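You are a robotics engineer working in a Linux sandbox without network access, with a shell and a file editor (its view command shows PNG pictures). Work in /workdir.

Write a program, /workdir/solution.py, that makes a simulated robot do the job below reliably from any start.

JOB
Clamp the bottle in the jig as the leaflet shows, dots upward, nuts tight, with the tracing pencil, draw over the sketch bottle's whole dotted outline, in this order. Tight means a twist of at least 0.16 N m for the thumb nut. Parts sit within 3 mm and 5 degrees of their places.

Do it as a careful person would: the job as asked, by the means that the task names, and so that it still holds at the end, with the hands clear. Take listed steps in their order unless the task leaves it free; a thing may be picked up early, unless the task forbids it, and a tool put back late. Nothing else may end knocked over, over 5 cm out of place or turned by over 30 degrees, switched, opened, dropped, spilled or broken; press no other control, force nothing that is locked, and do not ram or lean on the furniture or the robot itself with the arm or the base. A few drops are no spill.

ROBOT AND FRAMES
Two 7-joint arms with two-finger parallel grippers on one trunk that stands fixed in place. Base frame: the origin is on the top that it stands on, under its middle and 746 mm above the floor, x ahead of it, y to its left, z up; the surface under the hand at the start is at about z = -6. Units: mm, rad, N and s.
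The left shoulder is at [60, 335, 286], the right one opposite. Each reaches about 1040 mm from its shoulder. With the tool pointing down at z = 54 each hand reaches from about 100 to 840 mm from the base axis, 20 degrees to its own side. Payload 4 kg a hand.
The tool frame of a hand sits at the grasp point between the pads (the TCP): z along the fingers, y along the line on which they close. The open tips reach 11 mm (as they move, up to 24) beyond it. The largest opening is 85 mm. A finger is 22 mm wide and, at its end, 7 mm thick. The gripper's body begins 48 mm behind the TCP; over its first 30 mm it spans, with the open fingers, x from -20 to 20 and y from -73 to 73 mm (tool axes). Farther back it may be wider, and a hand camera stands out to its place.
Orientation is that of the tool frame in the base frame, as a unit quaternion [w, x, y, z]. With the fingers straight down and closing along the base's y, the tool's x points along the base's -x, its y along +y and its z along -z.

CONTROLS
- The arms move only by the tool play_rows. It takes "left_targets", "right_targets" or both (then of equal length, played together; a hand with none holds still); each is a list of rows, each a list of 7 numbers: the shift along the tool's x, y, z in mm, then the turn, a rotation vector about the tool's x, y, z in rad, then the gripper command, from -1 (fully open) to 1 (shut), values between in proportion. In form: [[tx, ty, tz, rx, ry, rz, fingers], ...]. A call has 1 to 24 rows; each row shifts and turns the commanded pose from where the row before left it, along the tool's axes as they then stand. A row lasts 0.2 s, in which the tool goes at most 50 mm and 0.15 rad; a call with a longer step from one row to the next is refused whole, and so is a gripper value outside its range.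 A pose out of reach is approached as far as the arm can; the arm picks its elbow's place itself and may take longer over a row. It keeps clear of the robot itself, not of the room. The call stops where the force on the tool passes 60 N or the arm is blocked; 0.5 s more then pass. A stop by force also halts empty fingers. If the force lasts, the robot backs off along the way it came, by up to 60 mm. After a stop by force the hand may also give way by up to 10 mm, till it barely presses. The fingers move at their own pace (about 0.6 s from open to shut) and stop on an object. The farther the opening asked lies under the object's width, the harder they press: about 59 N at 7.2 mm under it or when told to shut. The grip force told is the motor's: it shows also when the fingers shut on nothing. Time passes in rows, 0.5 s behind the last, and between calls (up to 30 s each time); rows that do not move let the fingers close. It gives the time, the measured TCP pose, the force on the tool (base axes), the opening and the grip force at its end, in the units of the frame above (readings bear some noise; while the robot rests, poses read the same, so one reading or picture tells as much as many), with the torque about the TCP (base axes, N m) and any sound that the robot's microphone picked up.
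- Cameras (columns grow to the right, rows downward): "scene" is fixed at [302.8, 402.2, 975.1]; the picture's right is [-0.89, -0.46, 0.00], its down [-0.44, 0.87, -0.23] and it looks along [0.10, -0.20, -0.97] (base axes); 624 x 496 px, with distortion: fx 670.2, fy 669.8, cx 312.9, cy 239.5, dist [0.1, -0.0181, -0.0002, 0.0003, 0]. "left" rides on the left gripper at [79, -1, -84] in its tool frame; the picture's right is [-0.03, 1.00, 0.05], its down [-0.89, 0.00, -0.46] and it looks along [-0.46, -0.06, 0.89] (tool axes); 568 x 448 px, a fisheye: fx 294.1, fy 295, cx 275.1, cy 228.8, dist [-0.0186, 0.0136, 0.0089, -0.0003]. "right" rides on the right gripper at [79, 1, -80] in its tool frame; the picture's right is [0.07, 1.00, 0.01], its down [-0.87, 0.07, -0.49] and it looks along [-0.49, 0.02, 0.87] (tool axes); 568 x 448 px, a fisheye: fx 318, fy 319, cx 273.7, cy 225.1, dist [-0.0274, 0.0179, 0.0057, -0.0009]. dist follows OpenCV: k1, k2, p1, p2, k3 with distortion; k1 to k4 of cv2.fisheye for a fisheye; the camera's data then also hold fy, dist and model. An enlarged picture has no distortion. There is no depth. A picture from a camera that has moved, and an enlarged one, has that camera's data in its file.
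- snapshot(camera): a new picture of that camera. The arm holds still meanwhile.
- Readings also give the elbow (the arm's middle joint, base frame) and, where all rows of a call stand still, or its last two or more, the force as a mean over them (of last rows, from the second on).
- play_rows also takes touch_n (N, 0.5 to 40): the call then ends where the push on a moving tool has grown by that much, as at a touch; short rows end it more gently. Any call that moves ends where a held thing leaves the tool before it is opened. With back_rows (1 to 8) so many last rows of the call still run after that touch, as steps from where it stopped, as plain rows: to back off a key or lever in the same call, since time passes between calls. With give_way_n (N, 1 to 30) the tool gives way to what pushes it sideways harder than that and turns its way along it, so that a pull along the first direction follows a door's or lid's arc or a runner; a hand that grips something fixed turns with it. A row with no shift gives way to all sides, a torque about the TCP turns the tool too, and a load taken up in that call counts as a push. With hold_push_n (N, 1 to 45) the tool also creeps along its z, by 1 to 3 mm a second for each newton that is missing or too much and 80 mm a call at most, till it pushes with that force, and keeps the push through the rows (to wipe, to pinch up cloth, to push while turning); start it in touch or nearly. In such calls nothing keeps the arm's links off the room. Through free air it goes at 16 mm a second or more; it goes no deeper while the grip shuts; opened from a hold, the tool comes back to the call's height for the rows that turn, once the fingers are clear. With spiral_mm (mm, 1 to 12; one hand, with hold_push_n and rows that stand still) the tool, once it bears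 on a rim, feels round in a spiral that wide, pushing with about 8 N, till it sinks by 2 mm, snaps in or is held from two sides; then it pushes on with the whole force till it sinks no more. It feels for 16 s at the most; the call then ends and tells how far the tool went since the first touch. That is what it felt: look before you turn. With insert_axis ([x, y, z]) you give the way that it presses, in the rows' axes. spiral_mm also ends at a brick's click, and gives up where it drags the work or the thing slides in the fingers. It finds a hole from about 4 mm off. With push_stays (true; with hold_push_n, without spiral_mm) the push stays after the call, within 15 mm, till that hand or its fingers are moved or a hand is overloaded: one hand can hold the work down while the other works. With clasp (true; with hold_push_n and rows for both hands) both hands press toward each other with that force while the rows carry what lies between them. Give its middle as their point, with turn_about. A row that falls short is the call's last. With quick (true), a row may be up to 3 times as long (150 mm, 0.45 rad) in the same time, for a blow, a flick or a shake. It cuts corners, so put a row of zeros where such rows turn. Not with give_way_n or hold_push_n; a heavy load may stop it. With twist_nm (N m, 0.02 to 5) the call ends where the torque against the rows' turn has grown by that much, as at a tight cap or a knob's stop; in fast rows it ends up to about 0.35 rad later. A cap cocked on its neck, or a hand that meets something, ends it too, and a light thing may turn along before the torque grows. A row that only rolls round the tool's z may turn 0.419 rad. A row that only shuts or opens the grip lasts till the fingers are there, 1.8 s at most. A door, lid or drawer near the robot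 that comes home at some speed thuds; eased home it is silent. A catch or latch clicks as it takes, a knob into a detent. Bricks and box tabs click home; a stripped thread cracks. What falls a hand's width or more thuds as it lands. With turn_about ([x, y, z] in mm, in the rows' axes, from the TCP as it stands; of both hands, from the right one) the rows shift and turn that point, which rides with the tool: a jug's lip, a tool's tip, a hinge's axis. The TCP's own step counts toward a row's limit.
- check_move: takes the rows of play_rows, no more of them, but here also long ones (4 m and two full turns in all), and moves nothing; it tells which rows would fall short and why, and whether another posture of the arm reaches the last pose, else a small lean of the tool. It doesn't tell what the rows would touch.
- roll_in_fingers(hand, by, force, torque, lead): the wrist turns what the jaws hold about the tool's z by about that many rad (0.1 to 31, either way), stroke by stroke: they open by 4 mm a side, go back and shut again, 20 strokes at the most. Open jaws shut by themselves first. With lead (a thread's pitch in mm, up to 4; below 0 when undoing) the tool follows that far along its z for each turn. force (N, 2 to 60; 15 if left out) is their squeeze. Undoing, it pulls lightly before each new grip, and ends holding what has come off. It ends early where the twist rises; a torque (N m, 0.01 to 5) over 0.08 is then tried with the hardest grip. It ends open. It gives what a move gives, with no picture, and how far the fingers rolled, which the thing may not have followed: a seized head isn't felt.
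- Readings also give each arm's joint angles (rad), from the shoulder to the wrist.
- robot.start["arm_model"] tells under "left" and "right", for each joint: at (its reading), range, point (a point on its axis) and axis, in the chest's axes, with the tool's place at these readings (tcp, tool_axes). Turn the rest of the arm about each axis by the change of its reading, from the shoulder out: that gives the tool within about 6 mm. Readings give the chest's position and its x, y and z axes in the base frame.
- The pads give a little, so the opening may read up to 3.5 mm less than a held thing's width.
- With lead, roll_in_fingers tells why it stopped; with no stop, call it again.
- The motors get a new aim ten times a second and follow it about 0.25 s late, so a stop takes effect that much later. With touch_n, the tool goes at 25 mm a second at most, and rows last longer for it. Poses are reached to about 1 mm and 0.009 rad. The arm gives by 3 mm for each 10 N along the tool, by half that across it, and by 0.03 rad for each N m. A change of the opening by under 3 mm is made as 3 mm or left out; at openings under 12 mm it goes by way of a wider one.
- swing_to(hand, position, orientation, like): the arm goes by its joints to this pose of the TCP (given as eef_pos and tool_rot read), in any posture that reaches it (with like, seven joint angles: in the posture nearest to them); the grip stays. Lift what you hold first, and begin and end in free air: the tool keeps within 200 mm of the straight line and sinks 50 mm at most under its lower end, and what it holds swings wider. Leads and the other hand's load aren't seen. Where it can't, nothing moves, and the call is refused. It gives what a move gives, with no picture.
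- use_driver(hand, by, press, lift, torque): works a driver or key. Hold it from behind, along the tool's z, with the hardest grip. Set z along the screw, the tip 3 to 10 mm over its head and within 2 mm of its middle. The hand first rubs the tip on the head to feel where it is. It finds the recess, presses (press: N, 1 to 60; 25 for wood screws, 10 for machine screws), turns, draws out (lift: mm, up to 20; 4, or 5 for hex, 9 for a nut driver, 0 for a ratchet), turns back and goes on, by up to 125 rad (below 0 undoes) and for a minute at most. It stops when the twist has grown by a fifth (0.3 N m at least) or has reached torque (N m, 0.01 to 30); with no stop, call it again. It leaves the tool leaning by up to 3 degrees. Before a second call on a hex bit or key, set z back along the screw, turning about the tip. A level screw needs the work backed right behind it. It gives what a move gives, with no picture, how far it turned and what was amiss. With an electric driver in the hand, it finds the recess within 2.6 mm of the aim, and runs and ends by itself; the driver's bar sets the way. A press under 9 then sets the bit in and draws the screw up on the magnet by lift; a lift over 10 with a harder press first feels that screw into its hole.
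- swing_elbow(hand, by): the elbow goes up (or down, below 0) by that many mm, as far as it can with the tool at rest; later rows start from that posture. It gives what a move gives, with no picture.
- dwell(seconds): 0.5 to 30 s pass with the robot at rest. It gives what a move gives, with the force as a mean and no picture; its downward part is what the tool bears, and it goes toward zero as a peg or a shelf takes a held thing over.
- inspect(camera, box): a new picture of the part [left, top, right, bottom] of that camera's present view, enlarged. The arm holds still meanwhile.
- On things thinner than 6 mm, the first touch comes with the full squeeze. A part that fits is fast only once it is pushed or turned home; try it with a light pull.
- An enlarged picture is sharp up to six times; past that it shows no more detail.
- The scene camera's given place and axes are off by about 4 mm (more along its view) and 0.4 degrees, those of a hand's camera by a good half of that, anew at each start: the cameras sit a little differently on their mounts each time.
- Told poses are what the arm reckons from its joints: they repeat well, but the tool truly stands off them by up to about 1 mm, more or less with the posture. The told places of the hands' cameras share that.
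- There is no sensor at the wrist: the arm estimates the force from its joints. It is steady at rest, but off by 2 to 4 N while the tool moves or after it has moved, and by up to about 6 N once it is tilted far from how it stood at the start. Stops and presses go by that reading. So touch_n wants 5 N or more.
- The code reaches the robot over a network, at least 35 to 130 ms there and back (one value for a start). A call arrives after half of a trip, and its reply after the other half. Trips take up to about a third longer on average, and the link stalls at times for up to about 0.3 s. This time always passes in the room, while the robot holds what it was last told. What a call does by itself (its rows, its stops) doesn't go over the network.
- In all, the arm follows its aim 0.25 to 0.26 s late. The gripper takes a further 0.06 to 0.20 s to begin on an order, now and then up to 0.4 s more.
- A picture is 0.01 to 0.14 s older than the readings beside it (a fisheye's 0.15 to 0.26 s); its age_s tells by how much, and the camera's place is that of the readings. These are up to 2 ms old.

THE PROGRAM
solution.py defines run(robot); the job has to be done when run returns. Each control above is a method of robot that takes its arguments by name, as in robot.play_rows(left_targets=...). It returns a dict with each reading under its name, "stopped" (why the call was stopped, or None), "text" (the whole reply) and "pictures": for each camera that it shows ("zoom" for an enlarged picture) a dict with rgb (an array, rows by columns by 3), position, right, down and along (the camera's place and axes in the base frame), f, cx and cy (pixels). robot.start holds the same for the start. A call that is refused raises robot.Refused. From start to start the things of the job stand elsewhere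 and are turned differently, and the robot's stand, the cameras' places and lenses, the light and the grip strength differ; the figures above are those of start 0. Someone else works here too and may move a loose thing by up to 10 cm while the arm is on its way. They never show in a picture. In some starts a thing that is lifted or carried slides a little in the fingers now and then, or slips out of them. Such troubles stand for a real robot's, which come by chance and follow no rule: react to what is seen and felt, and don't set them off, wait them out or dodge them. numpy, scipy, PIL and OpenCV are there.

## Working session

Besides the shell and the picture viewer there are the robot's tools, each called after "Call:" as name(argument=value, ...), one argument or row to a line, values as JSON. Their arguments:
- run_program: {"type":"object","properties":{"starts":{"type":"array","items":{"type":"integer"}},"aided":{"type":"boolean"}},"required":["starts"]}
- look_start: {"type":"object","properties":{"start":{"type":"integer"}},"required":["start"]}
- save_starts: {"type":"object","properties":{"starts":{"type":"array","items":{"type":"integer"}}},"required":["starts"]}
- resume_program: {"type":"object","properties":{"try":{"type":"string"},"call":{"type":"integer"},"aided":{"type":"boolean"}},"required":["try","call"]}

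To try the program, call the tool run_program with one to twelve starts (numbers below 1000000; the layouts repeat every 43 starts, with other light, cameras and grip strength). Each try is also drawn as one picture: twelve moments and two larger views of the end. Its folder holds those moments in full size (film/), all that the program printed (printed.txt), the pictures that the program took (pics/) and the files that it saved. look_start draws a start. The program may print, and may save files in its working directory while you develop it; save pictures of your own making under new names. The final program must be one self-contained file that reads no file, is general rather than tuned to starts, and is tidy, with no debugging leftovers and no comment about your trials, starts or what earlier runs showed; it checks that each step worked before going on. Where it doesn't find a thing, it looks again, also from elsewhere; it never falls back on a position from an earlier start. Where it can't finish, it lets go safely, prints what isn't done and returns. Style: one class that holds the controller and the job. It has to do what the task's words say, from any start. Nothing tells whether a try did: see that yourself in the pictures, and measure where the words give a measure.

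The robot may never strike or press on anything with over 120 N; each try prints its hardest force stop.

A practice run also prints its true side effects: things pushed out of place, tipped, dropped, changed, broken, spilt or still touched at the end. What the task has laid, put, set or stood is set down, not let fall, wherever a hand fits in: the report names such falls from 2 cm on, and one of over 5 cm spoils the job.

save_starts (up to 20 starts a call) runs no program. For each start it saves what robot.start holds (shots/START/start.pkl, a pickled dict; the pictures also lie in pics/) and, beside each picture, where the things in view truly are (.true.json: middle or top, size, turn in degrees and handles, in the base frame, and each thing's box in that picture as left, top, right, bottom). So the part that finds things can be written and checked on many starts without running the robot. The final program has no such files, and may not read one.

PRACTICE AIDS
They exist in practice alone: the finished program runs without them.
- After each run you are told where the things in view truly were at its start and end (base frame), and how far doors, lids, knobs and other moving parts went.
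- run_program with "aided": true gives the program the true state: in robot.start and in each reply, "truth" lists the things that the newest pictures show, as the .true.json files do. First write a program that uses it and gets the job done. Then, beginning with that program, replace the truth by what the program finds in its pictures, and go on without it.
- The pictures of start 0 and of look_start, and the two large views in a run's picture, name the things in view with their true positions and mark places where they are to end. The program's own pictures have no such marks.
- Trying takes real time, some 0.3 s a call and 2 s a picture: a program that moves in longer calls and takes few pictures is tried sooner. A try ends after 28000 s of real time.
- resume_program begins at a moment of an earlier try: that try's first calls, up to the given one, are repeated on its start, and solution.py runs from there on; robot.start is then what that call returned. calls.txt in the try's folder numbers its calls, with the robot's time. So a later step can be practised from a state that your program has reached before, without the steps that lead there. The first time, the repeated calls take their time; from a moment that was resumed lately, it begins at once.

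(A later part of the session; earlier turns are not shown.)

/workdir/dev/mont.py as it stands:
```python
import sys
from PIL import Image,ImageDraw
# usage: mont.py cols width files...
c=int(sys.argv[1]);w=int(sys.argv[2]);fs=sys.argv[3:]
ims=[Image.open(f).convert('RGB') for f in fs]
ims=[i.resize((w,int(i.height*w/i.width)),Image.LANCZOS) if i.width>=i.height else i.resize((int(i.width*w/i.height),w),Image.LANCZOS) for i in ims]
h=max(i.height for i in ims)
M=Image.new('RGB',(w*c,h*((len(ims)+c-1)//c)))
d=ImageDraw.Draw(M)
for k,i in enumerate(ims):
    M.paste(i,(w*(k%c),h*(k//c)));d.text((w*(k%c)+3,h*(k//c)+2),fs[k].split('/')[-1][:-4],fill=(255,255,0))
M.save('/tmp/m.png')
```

```bash
cd /workdir; sed -n 60,142p src/d0_spot.py; grep -n "def tones" -A8 src/a_geometry.py; sed -n 1,30p src/b_shapes.py
```

```text
    """The score and pose of what looks most like the leaflet in the views."""
    def channels(points):
        total, weight = 0, 1e-6
        for view in views:
            seen, pixels = in_sight(view, points)
            blue = sample(tones(view, 2.0), pixels)[..., 2]
            darkness = ((ndimage.maximum_filter(blue * seen, 11) - blue) / 0.4).clip(0, 1)
            total, weight = total + seen * (2 * darkness - 1), weight + seen
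        return np.float32([total / weight, -total / weight])

    return slide_patterns(leaflet_patterns(), channels, (150, 0, table), 750, 8.0, 1)[0]


def grain_frame(views, frame):
    """A frame on the table, turned so that its x runs along the wood's grain, as the wall behind the table does."""
    def streaks(turned):
        plane = carried(turned, grid(np.arange(-500, 500, 8), np.arange(-560, -60, 2), [0])).reshape(125, -1, 3)
        total = 0.0
        for view in views:
            seen, pixels = in_sight(view, plane)
            slopes = np.diff(sample(tones(view, 1.0)[..., 1], pixels)).clip(-0.01, 0.01) * seen[:, 1:] * seen[:, :-1]
            total += np.square(ndimage.uniform_filter1d(slopes, 25, axis=0)).sum()
        return total

    return max((frame @ turn(angle * Z) for angle in np.linspace(-0.5, 0.5, 51)), key=streaks)


def edge_channels(view, points):
    """How clear an edge a view shows at the points of a plane, in each of eight directions."""
    seen, pixels = in_sight(view, points)
    image = sample(tones(view, 0.5 * np.median(norm(np.diff(pixels[::8], axis=1)))), pixels)
    dx, dy = [cv2.Sobel(image, -1, *order, scale=0.25) for order in ((0, 1), (1, 0))]
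    xx, xy, yy = [cv2.transform(a * b, np.ones((1, 3))) for a, b in ((dx, dx), (dx, dy), (dy, dy))]
    across = [np.sqrt(np.abs(s * s * xx - 2 * s * c * xy + c * c * yy)) for c, s in circle(0 * Z, 1, 16)[:8, :2].tolist()]
    contrast = (np.array(across) - np.roll(across, 4, 0)).clip(0) * cv2.erode(seen.astype(np.uint8), None)
    clarity = contrast ** 2 / (contrast ** 2 + 0.07 ** 2)
    return np.array([0.4 * part + 0.6 * cv2.dilate(part, None) - 0.7 * cv2.blur(part, (15, 15)) for part in clarity])


def edge_patterns(shape, stance, alike, eye, step):
    """The edges that a shape in a stance shows to an eye, at each turn about the upright."""
    patterns = []
    turns = int(2 * np.pi / alike * norm(carried(stance, shape["skin"])[:, :2]).max() / (2.5 * step)) + 1
    for yaw in np.arange(turns) * 2 * np.pi / alike / turns:
        pose = turn(yaw * Z) @ stance
        points, tangents = outline(shape, carried(inverse(pose), eye))
        some = np.linspace(0, len(points) - 1, 140).astype(int)
        points, tangents = carried(pose, points[some]), tangents[some] @ pose[:3, :3].T
        rays = (eye - points) / (eye - points)[:, 2:]
        flat = tangents - rays * tangents[:, 2:]
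        shown = ~hidden(points, eye, [(shape["solids"], pose)]) & (norm(flat) > 0.3)
        numbers = (np.arctan2(flat[:, 1], flat[:, 0]) * 8 / np.pi).round().astype(int) % 8
        points += rays * ((points[:, 2:] / (6 * step)).round() * 6 * step - points[:, 2:])
        patterns.append((pose, points[shown], numbers[shown]))
    return patterns


def has_tint(name, pose, view, slack):
    """Whether a view shows a thing's colour, give or take some slack, where it would be at a pose."""
    def colour(points):
        seen, pixels = in_sight(view, points[None])
        seen &= ~hidden(points, view["pose"][:3, 3], view["screens"])
        return np.log(np.median(sample(view["rgb"], pixels)[seen | ~seen.any()], 0) + 5.0)

    around = np.vstack([circle(pose[:3, 3], SHAPES[name]["radius"] + more, 40)[:, :3] for more in (20, 70, 120)])
    own = colour(carried(pose, core_points(name)))
    tint, (low, high) = np.append(-np.diff(own), own.max() - colour(around).max()), np.transpose(TINTS[name])
    return ((tint > low - slack) & (tint < high + slack)).all()


def spot_thing(name, upset, view, middle, reach, slack=0.0):
    """Poses, the likeliest first, at which a view shows something like a thing within reach of a middle."""
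    shape, eye = SHAPES[name], view["pose"][:3, 3]
    step = 3.0 if shape["radius"] > 80 else 2.2 if upset == 2 and name not in NUTS else 1.5
    tiles = int(reach / (0.25 * (eye[2] - middle[2]))) + 1
    found = []
    for centre in middle + grid(*[reach * ((2 * np.arange(tiles) + 1) / tiles - 1)] * 2, [0]):
        if in_sight(view, centre + reach / tiles * grid(*[np.linspace(-1, 1, 5)] * 2, [0])[None])[0].any():
            for stance, alike in stances(name, upset):
                patterns = edge_patterns(shape, stance, alike, eye - centre, step)
                found += slide_patterns(patterns, partial(edge_channels, view), centre, reach / tiles + step, step, 4)
    found.sort(key=lambda option: -option[0])
    return (pose for score, pose in found if score > 0.3 and has_tint(name, pose, view, slack))
136:def tones(view, blur):
137-    """The smoothed logarithm of a view's colours, in which contrast doesn't depend on the light."""
138-    blur = round(float(2 ** (round(2 * np.log2(max(blur, 0.7))) / 2)), 2)
139-    store = view.setdefault("tones", {})
140-    if blur not in store:
141-        store[blur] = np.log(cv2.GaussianBlur(view["rgb"].astype(np.float32), (0, 0), blur) + 30)
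142-    return store[blur]


# ---------------------------------------------------------------- shapes of the kit and of the hand
# A shape has sampled edges, round surfaces whose silhouette depends on the eye, and convex solids.
# Its frame lies under its middle, with x along its length.

JIG, BELLY_CHOCK, NECK_CHOCK, BAR = "jig base", "belly chock", "neck chock", "clamp bar"
BOTTLE, REST, PENCIL, PENCIL_BLOCK = "sketch bottle", "bottle rest", "tracing pencil", "pencil block"
NUTS, LEAFLET = ("first thumb nut", "second thumb nut"), "leaflet"
NUT_SIDES = dict(zip(NUTS, (1, -1)))
KIT = (JIG, BOTTLE, PENCIL, BAR, NECK_CHOCK, BELLY_CHOCK, *NUTS)
ROUND = (*NUTS, PENCIL, PENCIL_BLOCK)
HOLDERS = {BOTTLE: REST, PENCIL: PENCIL_BLOCK}
# The ranges of log(red / green), log(green / blue) and log(brightness / the table's brightness).
TINTS = {
    JIG: [(-0.2, 0.25), (-0.2, 0.3), (-1.4, -0.05)],
    BOTTLE: [(-0.15, 0.27), (-0.15, 0.3), (-0.05, 1.2)],
    PENCIL: [(-3.0, -0.25), (-0.5, 0.6), (-1.4, 0.5)],
    BAR: [(0.5, 2.5), (-0.7, 1.2), (-0.45, 1.0)],
    NECK_CHOCK: [(0.15, 0.72), (0.0, 0.8), (-1.5, -0.15)],
    BELLY_CHOCK: [(0.08, 0.52), (0.17, 0.8), (-0.45, 0.8)],
    PENCIL_BLOCK: [(-0.1, 0.65), (0.1, 1.2), (-0.7, 0.8)],
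    **dict.fromkeys(NUTS, [(0.0, 0.62), (0.45, 3.0), (-0.7, 0.9)]),
}

HOLE_OFFSET = 37.0
PLATE_END, PLATE_SIDE, PLATE_TOP, PEG_TOP, STUD_TOP = 115.0, 60.0, 20.0, 42.2, 100.2
PEG_X, STUD_X, STOP_X = 44.0, -65.0, 83.5
NUT_HEIGHT, BLOCK_HEIGHT, PENCIL_IN_BLOCK, BOTTLE_IN_REST = 14.0, 46.0, 12.0, 38.5
BOTTLE_IN_JIG, BAR_IN_JIG, NUT_IN_JIG, THREAD_TOP = 60.5, 60.5, 84.3, 90.5
```

```bash
cd /workdir/dev; A=../runs/048_start25809/pics; B=../runs/048_start962967/pics; python3 mont.py 6 250 $A/528_zoom.png $A/561_zoom.png $A/563_zoom.png $A/588_zoom.png $A/641_zoom.png $A/648_zoom.png $B/414_zoom.png $B/416_zoom.png $B/453_zoom.png $B/461_zoom.png $B/470_zoom.png $B/517_zoom.png $B/552_zoom.png $B/598_zoom.png $B/617_zoom.png $B/650_zoom.png $A/692_zoom.png $A/695_zoom.png; sed -n 374,420p ../runs/048_start962967/calls.txt | awk '{printf "%s:%s:%s ", $1,$2,substr($4,1,4)}'
```

```text
374:496.3:insp 375:497.7:dwel 376:497.9:insp 377:500.9:play 378:504.0:play 379:504.8:play 380:505.9:dwel 381:507.1:play 382:508.2:dwel 383:509.5:play 384:510.7:play 385:512.0:play 386:514.2:dwel 387:516.4:play 388:517.7:play 389:548.9:play 390:549.9:play 391:551.6:play 392:552.6:play 393:553.9:play 394:554.9:play 395:555.8:swin 396:557.0:play 397:557.9:swin 398:558.9:play 399:559.8:swin 400:562.0:play 401:564.8:play 402:565.8:play 403:566.7:swin 404:567.7:play 405:568.7:swin 406:569.7:play 407:570.6:swin 408:571.4:play 409:572.4:swin 410:573.7:dwel 411:573.8:insp 412:575.8:play 413:576.7:swin 414:578.8:play 415:579.9:play 416:581.0:dwel 417:581.1:snap 418:581.4:insp 419:582.2:play 420:584.5:play 
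```

View /tmp/m.png

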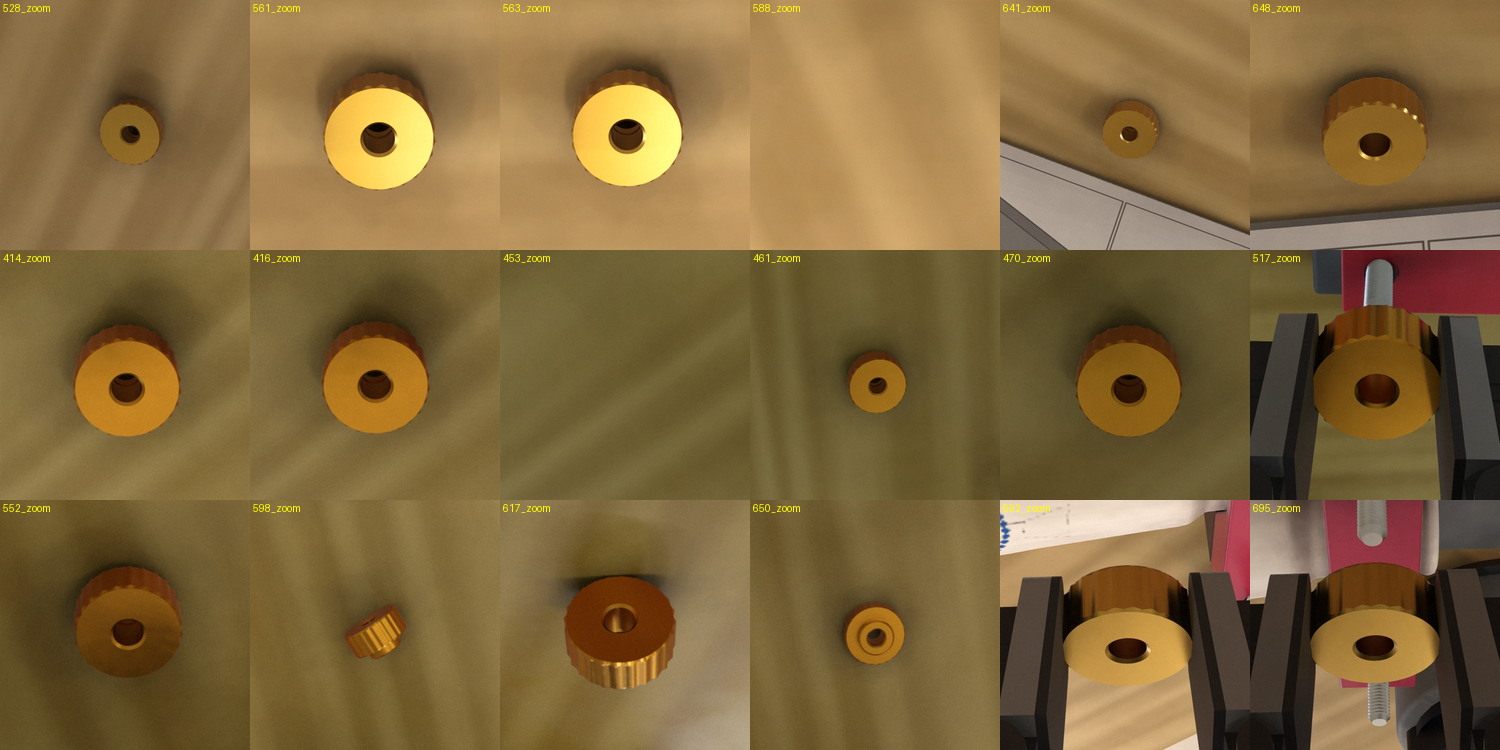

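```bash
cd /workdir/dev; cat notes.sh; for d in ../runs/03[5-9]_* ../runs/04[0-5]_*; do r=$(basename $d); grep -h "TROUBLE" $d/printed.txt 2>/dev/null | sed "s/^/$r /" ; done | head -5; python3 - <<'E'
import json,glob,collections
C=collections.Counter();n=0
for d in sorted(glob.glob('/workdir/runs/03[7-9]_*')+glob.glob('/workdir/runs/04[0-5]_*')):
    try:L=[json.loads(l) for l in open(d+'/spy.jsonl')]
    except Exception as e:continue
    n+=1
    T=[str(e) for e in L if 'TROUBLE' in str(e.get('note',''))]
    S=[t[t.find('the '):][:32] for t in T if 'slipped' in t]
    if S:print(d[-12:],S)
print(n);print(L[400],L[401])
E
```

```text
#!/bin/sh
# notes.sh RUN [exclude-regex] [width]
python3 /workdir/dev/show.py $1 -n | sed 's/  */ /g; s/ # / /; s/\[ /[/g' | grep -v "${2:-zzzz}" | cut -c1-${3:-200}
037_start218 ['the second thumb nut slipped out']
037_start229 ['the neck chock slipped out of th']
039_start265 ['the clamp bar slipped out of the', 'the first thumb nut slipped out ']
039_start275 ['the second thumb nut slipped out']
040_start337 ['the neck chock slipped out of th']
041_start353 ['the belly chock slipped out of t']
041_start367 ['the first thumb nut slipped out ', 'the first thumb nut slipped out ']
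043_start383 ['the neck chock slipped out of th']
043_start384 ['the belly chock slipped out of t', 'the belly chock slipped out of t']
043_start389 ['the belly chock slipped out of t']
045_start406 ['the neck chock slipped out of th']
045_start425 ['the first thumb nut slipped out ']
80
{'n': 309, 'real': 527.5, 'call': 'dwell', 'kw': {'seconds': 0.5}, 'r': {'stopped': None, 'time': 372.4, 'left_eef_pos': [200.1, 234.2, 446.3], 'left_tool_rot': [-0.001, 0.956, -0.295, 0.001], 'left_wrist_force': [0.4, -0.5, -0.8], 'left_mean force': [0.44, -0.51, -0.81], 'left_torque': [0.15, 0.11, 0.05], 'left_opening': 33.5, 'left_finger_force': 0.0, 'left_joint angles': [0.796, -0.339, 0.106, 1.674, 0.038, 1.803, -0.087], 'left_elbow': [-32.9, 432.9, 683.0], 'right_eef_pos': [209.3, -329.1, 218.3], 'right_tool_rot': [0.003, 1.0, -0.003, -0.001], 'right_wrist_force': [1.0, 0.5, 0.2], 'right_mean force': [0.97, 0.5, 0.17], 'right_torque': [0.21, 0.1, 0.04], 'right_opening': 62.8, 'right_finger_force': 0.1, 'right_joint angles': [0.145, -0.291, 0.094, 2.402, 0.038, 1.035, -0.079], 'right_elbow': [-59.0, -353.2, 689.2], 'chest position': [0.1, 0.1, 285.9], 'chest axes': [[1.0, 0.0, 0.0], [0.0, 1.0, 0.0], [0.0, 0.0, 1.0]]}} {'n': 310, 'real': 528.3, 'call': 'dwell', 'kw': {'seconds': 0.7}, 'r': {'stopped': None, 'time': 373.6, 'left_eef_pos': [200.1, 234.2, 446.3], 'left_tool_rot': [-0.001, 0.956, -0.295, 0.001], 'left_wrist_force': [0.5, -0.5, -0.8], 'left_mean force': [0.43, -0.51, -0.81], 'left_torque': [0.14, 0.12, 0.05], 'left_opening': 33.5, 'left_finger_force': 0.1, 'left_joint angles': [0.796, -0.339, 0.106, 1.674, 0.038, 1.803, -0.087], 'left_elbow': [-32.9, 432.9, 683.0], 'right_eef_pos': [209.2, -329.1, 218.3], 'right_tool_rot': [0.003, 1.0, -0.003, -0.001], 'right_wrist_force':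 [0.9, 0.5, 0.1], 'right_mean force': [0.97, 0.49, 0.17], 'right_torque': [0.2, 0.1, 0.03], 'right_opening': 62.8, 'right_finger_force': 0.1, 'right_joint angles': [0.145, -0.291, 0.094, 2.402, 0.038, 1.035, -0.079], 'right_elbow': [-59.0, -353.2, 689.2], 'chest position': [0.1, 0.1, 285.9], 'chest axes': [[1.0, 0.0, 0.0], [0.0, 1.0, 0.0], [0.0, 0.0, 1.0]]}}
```

```bash
cd /workdir; cat src/f_robot.py; grep -n "def travel" -B2 -A60 src/g_plan.py | head -150
```

```text
class Trouble(Exception):
    """A step didn't work."""


class SketchingJob:
    """The controller of both arms, and the job that it does with them."""

    def __init__(self, robot):
        self.robot = robot
        self.reading = robot.start
        self.arms = {hand: arm_description(robot.start, hand) for hand in HANDS}
        self.mounts = {hand: self.arms[hand]["mount"] for hand in HANDS}
        self.grips = dict.fromkeys(HANDS, -1.0)
        self.aims = {hand: self.tool(hand) for hand in HANDS}
        self.trunk = trunk_spheres(self.arms.values())
        self.table = -6.0
        self.room = None
        self.poses = {}
        self.held = {}
        self.fitted = []
        self.lost = {}
        self.jig_shift = np.eye(4)
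        self.calibration = dict.fromkeys(HANDS, 0.0)
        self.busy = self.last_goal = None
        self.spoilt = []
        self.blocked = {hand: [] for hand in HANDS}
        self.free_turn = dict.fromkeys(NUTS, 2 * np.pi * (THREAD_TOP - NUT_IN_JIG - 0.7) / LEAD)
        self.marks = np.zeros((0, 2))
        self.skin = None

    # ------------------------------------------------------------ readings and moves

    def tool(self, hand):
        pose = shift(*self.reading[hand + "_eef_pos"])
        pose[:3, :3] = Rotation.from_quat(np.roll(self.reading[hand + "_tool_rot"], -1)).as_matrix()
        return pose

    def opening(self, hand):
        return self.reading[hand + "_opening"]

    def force(self, hand):
        return np.array(self.reading[hand + "_wrist_force"])

    def rest(self, seconds=0.5):
        self.reading = self.robot.dwell(seconds=seconds)

    def rows(self, hand, poses):
        """Rows that lead from the hand's aim through the poses, in the tenths of a mm that the robot takes, and their end."""
        rows, end = [], self.aims[hand]
        for pose in poses:
            step = inverse(end) @ pose
            rows.append([*step[:3, 3].round(1).tolist(), *rotation_vector(step).round(4).tolist(), self.grips[hand]])
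            end = end @ shift(*rows[-1][:3]) @ turn(rows[-1][3:6])
        return rows, end

    def play(self, hand, rows, **options):
        self.reading = self.robot.play_rows(**{hand + "_targets": rows}, **options)
        return self.reading["stopped"]

    def follow(self, hand, poses, pressing=False, **options):
        """Plays poses that lie one row apart; gives the reason for a stop, or None.

        Rows count from the arm's last aim, which isn't told. It is reckoned here, and drawn toward the measured
        pose unless the tool is pressing on something.
        """
        for first in range(0, len(poses), 22):
            rows, end = self.rows(hand, straight(self.aims[hand], poses[first], 49, 0.149) + poses[first + 1:first + 22])
            stopped = self.play(hand, rows, **options)
            distance, angle = gap(self.tool(hand), end)
            if stopped or distance > 12 or angle > 0.08:
                self.aims[hand] = self.tool(hand)
                return stopped or "the arm fell short"
            lag = inverse(end) @ self.tool(hand)
            drawn = shift(*0.35 * lag[:3, 3]) @ turn(unit(rotation_vector(lag)) * max(angle - 0.012, 0))
            self.aims[hand] = end if pressing else end @ drawn
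        return None

    def move(self, hand, goal, step=30.0, turn_step=0.14, **options):
        return self.follow(hand, straight(self.aims[hand], goal, step, turn_step), **options)

    def holder(self, name):
        return next((hand for hand in self.held if self.held[hand][0] == name), None)

    def joints(self, hand):
        return self.reading[hand + "_joint angles"]

    def set_fingers(self, hand, opening):
        self.grips[hand] = float(np.clip(1 - 2 * opening / 85, -1, 1))
        self.play(hand, [[0.0] * 6 + [self.grips[hand]]])

    # ------------------------------------------------------------ pictures

    def view(self, camera, picture):
        """A picture with its camera's pose and the parts of the hand that screen it."""
        view = dict(picture, camera=camera, pose=told_camera_pose(picture), screens=[])
        if camera in HANDS:
            view["tool"] = view["pose"] @ inverse(self.arms[camera]["mount"])
            view["pose"] = view["tool"] @ self.mounts[camera]
            view["screens"] = [(hand_solids(round(self.opening(camera)))[:7], view["tool"])]
        return view

    def lens(self, camera):
        """The camera's whole field as it stands now, without a new picture."""
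        view = self.view(camera, self.robot.start["pictures"][camera])
        if camera in HANDS:
            view["pose"] = self.tool(camera) @ self.mounts[camera]
        return view

    def snapshot(self, camera):
        """A new view of the camera's whole field, with the part of it that the robot leaves clear."""
        view = self.view(camera, self.robot.snapshot(camera=camera)["pictures"][camera])
        arms = [finger_spheres(self.tool(hand), self.opening(hand)) if hand == camera else self.other_arm(other(hand))
                for hand in HANDS]
        return dict(view, clear=clear_pixels(view, np.vstack([self.trunk, *arms])), tones={})

    def enlarge(self, camera, points, margin=8.0):
        """An enlarged view of the points with margin mm around them, or None if they are out of sight."""
        lens, points = self.lens(camera), np.atleast_2d(points)
        pixels = project(lens, points)
        pad = max(margin * lens["f"] / norm(points - lens["pose"][:3, 3]).mean(), 10)
        low = np.maximum(pixels.min(0) - pad, 0)
        high = np.minimum(pixels.max(0) + pad, lens["rgb"].shape[1::-1])
        if (high - low).min() < 16:
            return None
        return self.view(camera, self.robot.inspect(camera=camera, box=[int(b) for b in (*low, *high)])["pictures"]["zoom"])

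    def calibrate(self, hand):
        """Finds how the hand's camera really sits, from where it sees the open pads, unless that is well known."""
        if self.calibration[hand] > 0.85 or self.opening(hand) < 84:
            return
        pads = pads_shape()
        halves = [pads["skin"][side * pads["skin"][:, 1] > 0] for side in (-1, 1)]
        views = [dict(self.enlarge(hand, carried(self.tool(hand), half), 11), screens=[]) for half in halves]
        tool = views[0]["tool"]
        frame = tool @ shift(10, 0, -8) @ turn(np.pi / 2 * Y)
        fits = []
        for along in (-12, -6, 0, 6, 12):
            seen = search_pose(pads, tool @ shift(z=along), views, frame, [4, 8, 9, 0, 0, 0])
            seen = search_pose(pads, seen, views, frame, [2, 2, 2, 0, 0, 0])
            fits.append(refine_pose(pads, seen, views, frame, [5, 5, 5, 0.005, 0.001, 0.005], reaches=(1.2, 0.8, 0.6)))
        seen, support = max(fits, key=lambda fit: fit[1])
        self.note("calibrate", hand, support)
        if support > self.calibration[hand]:
            self.calibration[hand], self.mounts[hand] = support, inverse(seen) @ tool @ self.mounts[hand]
86-        return None
87-
88:    def travel(self, hand, goal, going_past=False):
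89-        """Takes the hand through free air to a goal. The other arm makes way, unless the hand is going past it and can."""
90-        self.busy, self.last_goal = hand, goal
91-        if np.less(gap(self.aims[hand], goal), (15, 0.15)).all():
92-            way = straight(self.aims[hand], goal, 30)
93-        else:
94-            way = going_past and self.route(hand, goal) or self.clear_way(hand, goal)
95-        if not way:
96-            raise Trouble(f"there is no clear way for the {hand} hand")
97-        if not self.drive(hand, way):
98-            raise Trouble(f"the {hand} hand was stopped on its way")
99-
100-    def clear_way(self, hand, goal):
101-        """Has the other arm make way, and gives a way to the goal, or None. A hand that hems that arm in first lets it out."""
102-        for _ in range(2):
103-            wanted = self.route(hand, goal, alone=True)
104-            if not wanted:
105-                break
106-            self.make_way(other(hand), swept(self.arms[hand], [self.aims[hand], *wanted[::2], goal, shift(z=-90) @ goal]))
107-            way = self.route(hand, goal)
108-            if way:
109-                return way
110-            self.make_way(hand, self.other_arm(hand), 200)
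111-        return None
112-
113-    def drive(self, hand, way):
114-        """Follows a way, and tells whether to its end. After a stop the hand backs off, and later ways avoid that place."""
115-        passed = [self.aims[hand], *way[:self.advance(hand, way)]]
116-        if len(passed) <= len(way):
117-            self.blocked[hand].append(self.tool(hand))
118-            self.advance(hand, straight(self.aims[hand], passed[-1], 30) + passed[-2:-5:-1])
119-        return len(passed) > len(way)
120-
121-    def advance(self, hand, way):
122-        """Follows a way piece by piece, and keeps the elbow up; gives how many of the poses were passed."""
123-        done = 0
124-        while done < len(way):
125-            delicate = any(self.is_delicate(hand, tool) for tool in way[done:done + 9])
126-            piece = way[done:done + (2 if delicate else 7)]
127-            stopped = self.follow(hand, piece)
128-            self.untwist(hand)
129-            self.straighten(hand, 15 if delicate or abs(self.joints(hand)[2]) > 0.5 else 60)
130-            self.check_hold(hand)
131-            if stopped:
132-                return done + int(np.argmin([np.dot(gap(self.tool(hand), pose), (1, 300)) for pose in piece]))
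133-            done += len(piece)
134-        return done
135-
136-    def is_delicate(self, hand, tool):
137-        """Whether the elbow swings aside easily at a tool pose, or has little room to do so."""
138-        arm, stand = self.arms[hand], posture(self.arms[hand], tool)
139-        return (stand["bend"] < 0.7 or self.wall_room(stand) < 70
140-                or clearance(arm, tool, self.opening(hand), np.vstack([self.trunk, self.other_arm(hand)])) < 35)
141-
142-    def untwist(self, hand):
143-        """Turns back an upper arm that has twisted while it stood upright, if the hand has room to sway meanwhile."""
144-        swing, lean, twist, elbow, _, bend, roll = self.joints(hand)
145-        tool = self.tool(hand)
146-        sway = norm(tool[:3, 3] - self.arms[hand]["shoulder"]) * abs(lean) * np.sin(twist / 2) ** 2
147-        if abs(twist) > 1.3 and min(self.rooms(hand, tool, self.kit_spheres(), self.other_arm(hand))[:4]) > sway + 20:
148-            joints = [swing - twist, lean * float(np.cos(twist)), 0, elbow, 0, bend, roll]
```

```bash
cd /workdir/dev; export OMP_NUM_THREADS=1; grep -n "def in_sight" -A10 ../src/*.py; cat ends047.py | head -5; cat > ends048.py <<'E'
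E={
43895:[(374,-174,46,88),(375,-130,31,-91),(372,-239,36,88),(374,-174,56,178),(372,-239,68,88),(335,-238,87,0),(409,-240,87,0)],
834704:[(210,134,40,-63),(230,94,25,-63),(181,192,30,-63),(210,133,50,27),(181,192,62,-63),(148,175,81,0),(214,208,81,0)],
439863:[(371,69,42,-175),(327,66,27,-175),(435,75,32,5),(371,69,52,-85),(436,75,64,-175),(432,112,83,0),(439,38,83,0)],
108432:[(335,9,44,96),(330,53,29,-83),(342,-56,34,96),(335,10,54,-174),(342,-56,66,96),(305,-59,85,0),(379,-51,85,0)],
1656:[(317,-343,44,81),(324,-299,29,81),(307,-407,34,-99),(317,-343,54,171),(307,-408,66,81),(271,-402,85,0),(344,-413,85,0)],
277621:[(324,83,46,-123),(300,46,31,57),(360,138,36,-123),(324,83,55,-33),(360,138,68,57),(329,158,87,0)],
505944:[(217,13,49,147),(179,37,34,147),(272,-22,39,148),(216,13,59,-123),(272,-22,71,147),(251,-53,90,0),(291,9,90,0)],
760019:[(322,120,44,58),(345,158,29,58),(288,65,34,-121),(322,121,54,148),(288,65,66,58),(319,46,85,0),(256,85,85,0)],
856335:[(372,-266,45,-44),(404,-297,30,136),(324,-222,35,-43),(372,-267,55,47),(324,-221,67,-44),(350,-195,86,0),(299,-248,86,0)],
66605:[(225,-5,42,-103),(215,-48,27,77),(240,58,32,-103),(225,-5,52,-13),(240,58,64,-103),(204,66,83,0),(276,50,83,0)],
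}
E
cat gaps.py; python3 gaps.py 048 -p
```

```text
../src/d0_spot.py:7:def in_sight(view, points):
../src/d0_spot.py-8-    """Which points lie in a view, unscreened by the robot, and their pixels."""
../src/d0_spot.py-9-    pixels = project(view, points)
../src/d0_spot.py-10-    return in_picture(view, pixels) & (sample(view["clear"], pixels) > 0), pixels
../src/d0_spot.py-11-
../src/d0_spot.py-12-
../src/d0_spot.py-13-def clear_pixels(view, spheres):
../src/d0_spot.py-14-    """The part of a picture in which neither the spheres nor the camera's own hand show."""
../src/d0_spot.py-15-    eye, clear = view["pose"][:3, 3], cv2.erode((view["rgb"].max(-1) > 0).astype(np.uint8), np.ones((5, 5)))
../src/d0_spot.py-16-    corners = unit(grid(*[(-1, 0, 1)] * 3))
../src/d0_spot.py-17-    for sphere in spheres[unit(spheres[:, :3] - eye) @ view["pose"][:3, 2] > 0.1 + spheres[:, 3] / norm(spheres[:, :3] - eye)]:
E={369937:[(379,-273,48,-133),(349,-305,33,-133),(424,-226,38,-133),(379,-274,57,-43),(424,-225,70,47),(451,-251,89),(397,-200,89)],
452082:[(179,-137,44,-93),(176,-181,29,87),(182,-72,34,86),(179,-137,54,-3),(182,-72,66,-94),(219,-75,85),(146,-70,85)],
581533:[(185,-40,42,78),(194,3,27,78),(172,-104,32,78),(185,-40,52,168),(171,-104,64,78),(135,-96,83),(208,-111,83)],
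476708:[(371,-255,42,178),(327,-254,27,178),(437,-257,32,178),(371,-255,52,-92),(437,-257,64,-2),(435,-294,83),(437,-220,83)],
599517:[(293,-322,47,159),(252,-306,32,159),(353,-346,37,159),(293,-322,57,-112),(354,-345,69,159),(340,-380,88),(367,-311,88)],
import sys,glob,re,importlib
from vz import *
G=lib('a','b','c','d');globals().update({k:v for k,v in G.items() if not k.startswith('__')})
run=sys.argv[1];E=importlib.import_module('ends'+run).E
ims=[]
for s,e in E.items():
    jig=shift(*e[0][:2],e[0][2]-50)@turn(np.radians(e[0][3])*Z)
    rel=[carried(inverse(jig),np.array(p[:3],float)).round(0) for p in e[1:]]
    ang=[(p[3]-e[0][3]+45)%90-45 for p in e[1:5]]
    fs=sorted(glob.glob(f'/workdir/runs/{run}_start{s}/pics/*_zoom.png'),key=lambda f:int(re.findall(r'(\d+)_zoom',f)[0]))
    v=load(fs[-1],G);pose=jig@shift(z=BOTTLE_IN_JIG)
    for _ in range(2):
        jig,sj=fit_near(JIG,jig,load(fs[-3],G),[(SHAPES[BOTTLE]['solids'],jig@shift(z=BOTTLE_IN_JIG))],8)
    pose,sb=fit_near(BOTTLE,jig@shift(z=BOTTLE_IN_JIG),load(fs[-2],G),[(SHAPES[JIG]['solids'],jig)],5)
    skin=unrolled(v,pose);dots=closed_loop(blue_dots(skin));around=dots[:,1].mean()
    pose=pose@turn(-around/BELLY_RADIUS*X);skin=unrolled(v,pose);dots=closed_loop(blue_dots(skin))
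    loop=evenly([*dots,dots[0]],0.15);tan=unit(np.roll(loop,-4,0)-np.roll(loop,4,0));nor=tan[:,::-1]*[1,-1]
    off=np.arange(-1.5,1.51,0.1);cells=(loop[:,None]+off[:,None]*nor[:,None]-SKIN_GRID[0,0])/SKIN_STEP
    dark=1-sample(skin[...,2].astype(np.float32),cells).min(1)
    blank=dark<0.05;lab,n=ndimage.label(blank);g=[(round((lab==i).sum()*.15,1),tuple((loop[lab==i].mean(0)-[dots[:,0].min(),0]).round(0))) for i in range(1,n+1) if (lab==i).sum()*.15>=.9]
    print(s,'fit %.2f %.2f'%(sj,sb),(inverse(jig)@pose)[:3,3].round(1),'dots',len(dots),'roll %.1f'%np.degrees(around/BELLY_RADIUS),'len %.0f'%(len(loop)*.15),'blank %.1f%%'%(100*blank.mean()),[(float(a),float(b[0]),float(b[1])) for a,b in g])
    if '-p' in sys.argv:print('     ',*[r.astype(int) for r in rel],ang)
    x0,x1,y0,y1=[int(t/SKIN_STEP) for t in(-3+25,66+25,-25+32,25+32)]
    ims.append((skin[y0:y1,x0:x1].clip(.4,1.05)*390-156).clip(0,255).astype(np.uint8))
mont(ims,3,620)
43895 fit 0.57 0.86 [ 1.1 -0.1 61.5] dots 44 roll 0.9 len 152 blank 4.0% [(1.8, 25.0, -14.0)]
      [44  1 35] [-65   0  40] [ 0  0 60] [-65   0  72] [-65  37  91] [-65 -37  91] [1, 0, 0, 0]
834704 fit 0.60 0.83 [ 1.7  0.  61.4] dots 44 roll -0.4 len 152 blank 4.9% [(1.2, 32.0, -20.0), (1.3, 24.0, -14.0), (1.2, 21.0, -12.0), (1.0, 25.0, 15.0)]
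      [45  0 35] [-65   0  40] [ 1  0 60] [-65   0  72] [-65 -37  91] [-64  37  91] [0, 0, 0, 0]
439863 fit 0.71 0.99 [ 1.2 -0.4 61.2] dots 44 roll 1.9 len 152 blank 2.3% [(1.5, 23.0, -13.0)]
      [44 -1 35] [-64   0  40] [ 0  0 60] [-65   0  72] [-65 -38  91] [-65  37  91] [0, 0, 0, 0]
108432 fit 0.53 0.82 [ 1.6  0.  62.1] dots 44 roll 1.5 len 152 blank 1.6% []
      [44  0 35] [-65   0  40] [ 1  0 60] [-65   0  72] [-64  37  91] [-64 -37  91] [1, 0, 0, 0]
1656 fit 0.61 0.86 [ 0.4  0.2 61.3] dots 44 roll 0.5 len 152 blank 3.2% [(1.8, 23.0, 14.0), (1.5, 24.0, -14.0)]
      [45  0 35] [-65   0  40] [ 0  0 60] [-66   0  72] [-65  36  91] [-65 -38  91] [0, 0, 0, 0]
277621 fit 0.57 0.86 [ 1.3  0.1 61.8] dots 44 roll -0.5 len 152 blank 3.2% [(1.2, 24.0, -15.0), (1.2, 20.0, -12.0)]
      [44  0 35] [-66   0  40] [ 0  0 59] [-66   0  72] [-66 -37  91] [0, 0, 0, 0]
505944 fit 0.64 1.00 [ 1.7  0.2 60.3] dots 44 roll 0.5 len 153 blank 5.3% [(1.0, 25.0, -15.0), (1.3, 23.0, -13.0), (1.0, 52.0, 2.0)]
      [45  1 35] [-65  -1  40] [ 1  1 60] [-65  -1  72] [-64  37  91] [-64 -37  91] [0, 1, 0, 0]
760019 fit 0.57 0.84 [ 1.1  0.1 61.9] dots 44 roll 0.5 len 152 blank 1.7% []
      [44  1 35] [-65   0  40] [ 1  1 60] [-65   0  72] [-64 -37  91] [-65  37  91] [0, 1, 0, 0]
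856335 fit 0.55 0.83 [ 1.8 -0.2 62.1] dots 44 roll 1.8 len 152 blank 2.7% []
      [45  0 35] [-65  -2  40] [ 1 -1 60] [-66  -1  72] [-65  36  91] [-65 -38  91] [0, 1, 1, 0]
66605 fit 0.56 0.86 [ 0.1 -0.4 61.9] dots 44 roll -0.7 len 151 blank 5.1% [(1.3, 24.0, -13.0), (1.0, 20.0, -12.0), (1.6, 24.0, 14.0)]
      [44  0 35] [-65   0  40] [ 0  0 60] [-65   0  72] [-64 -36  91] [-65  37  91] [0, 0, 0, 0]
```

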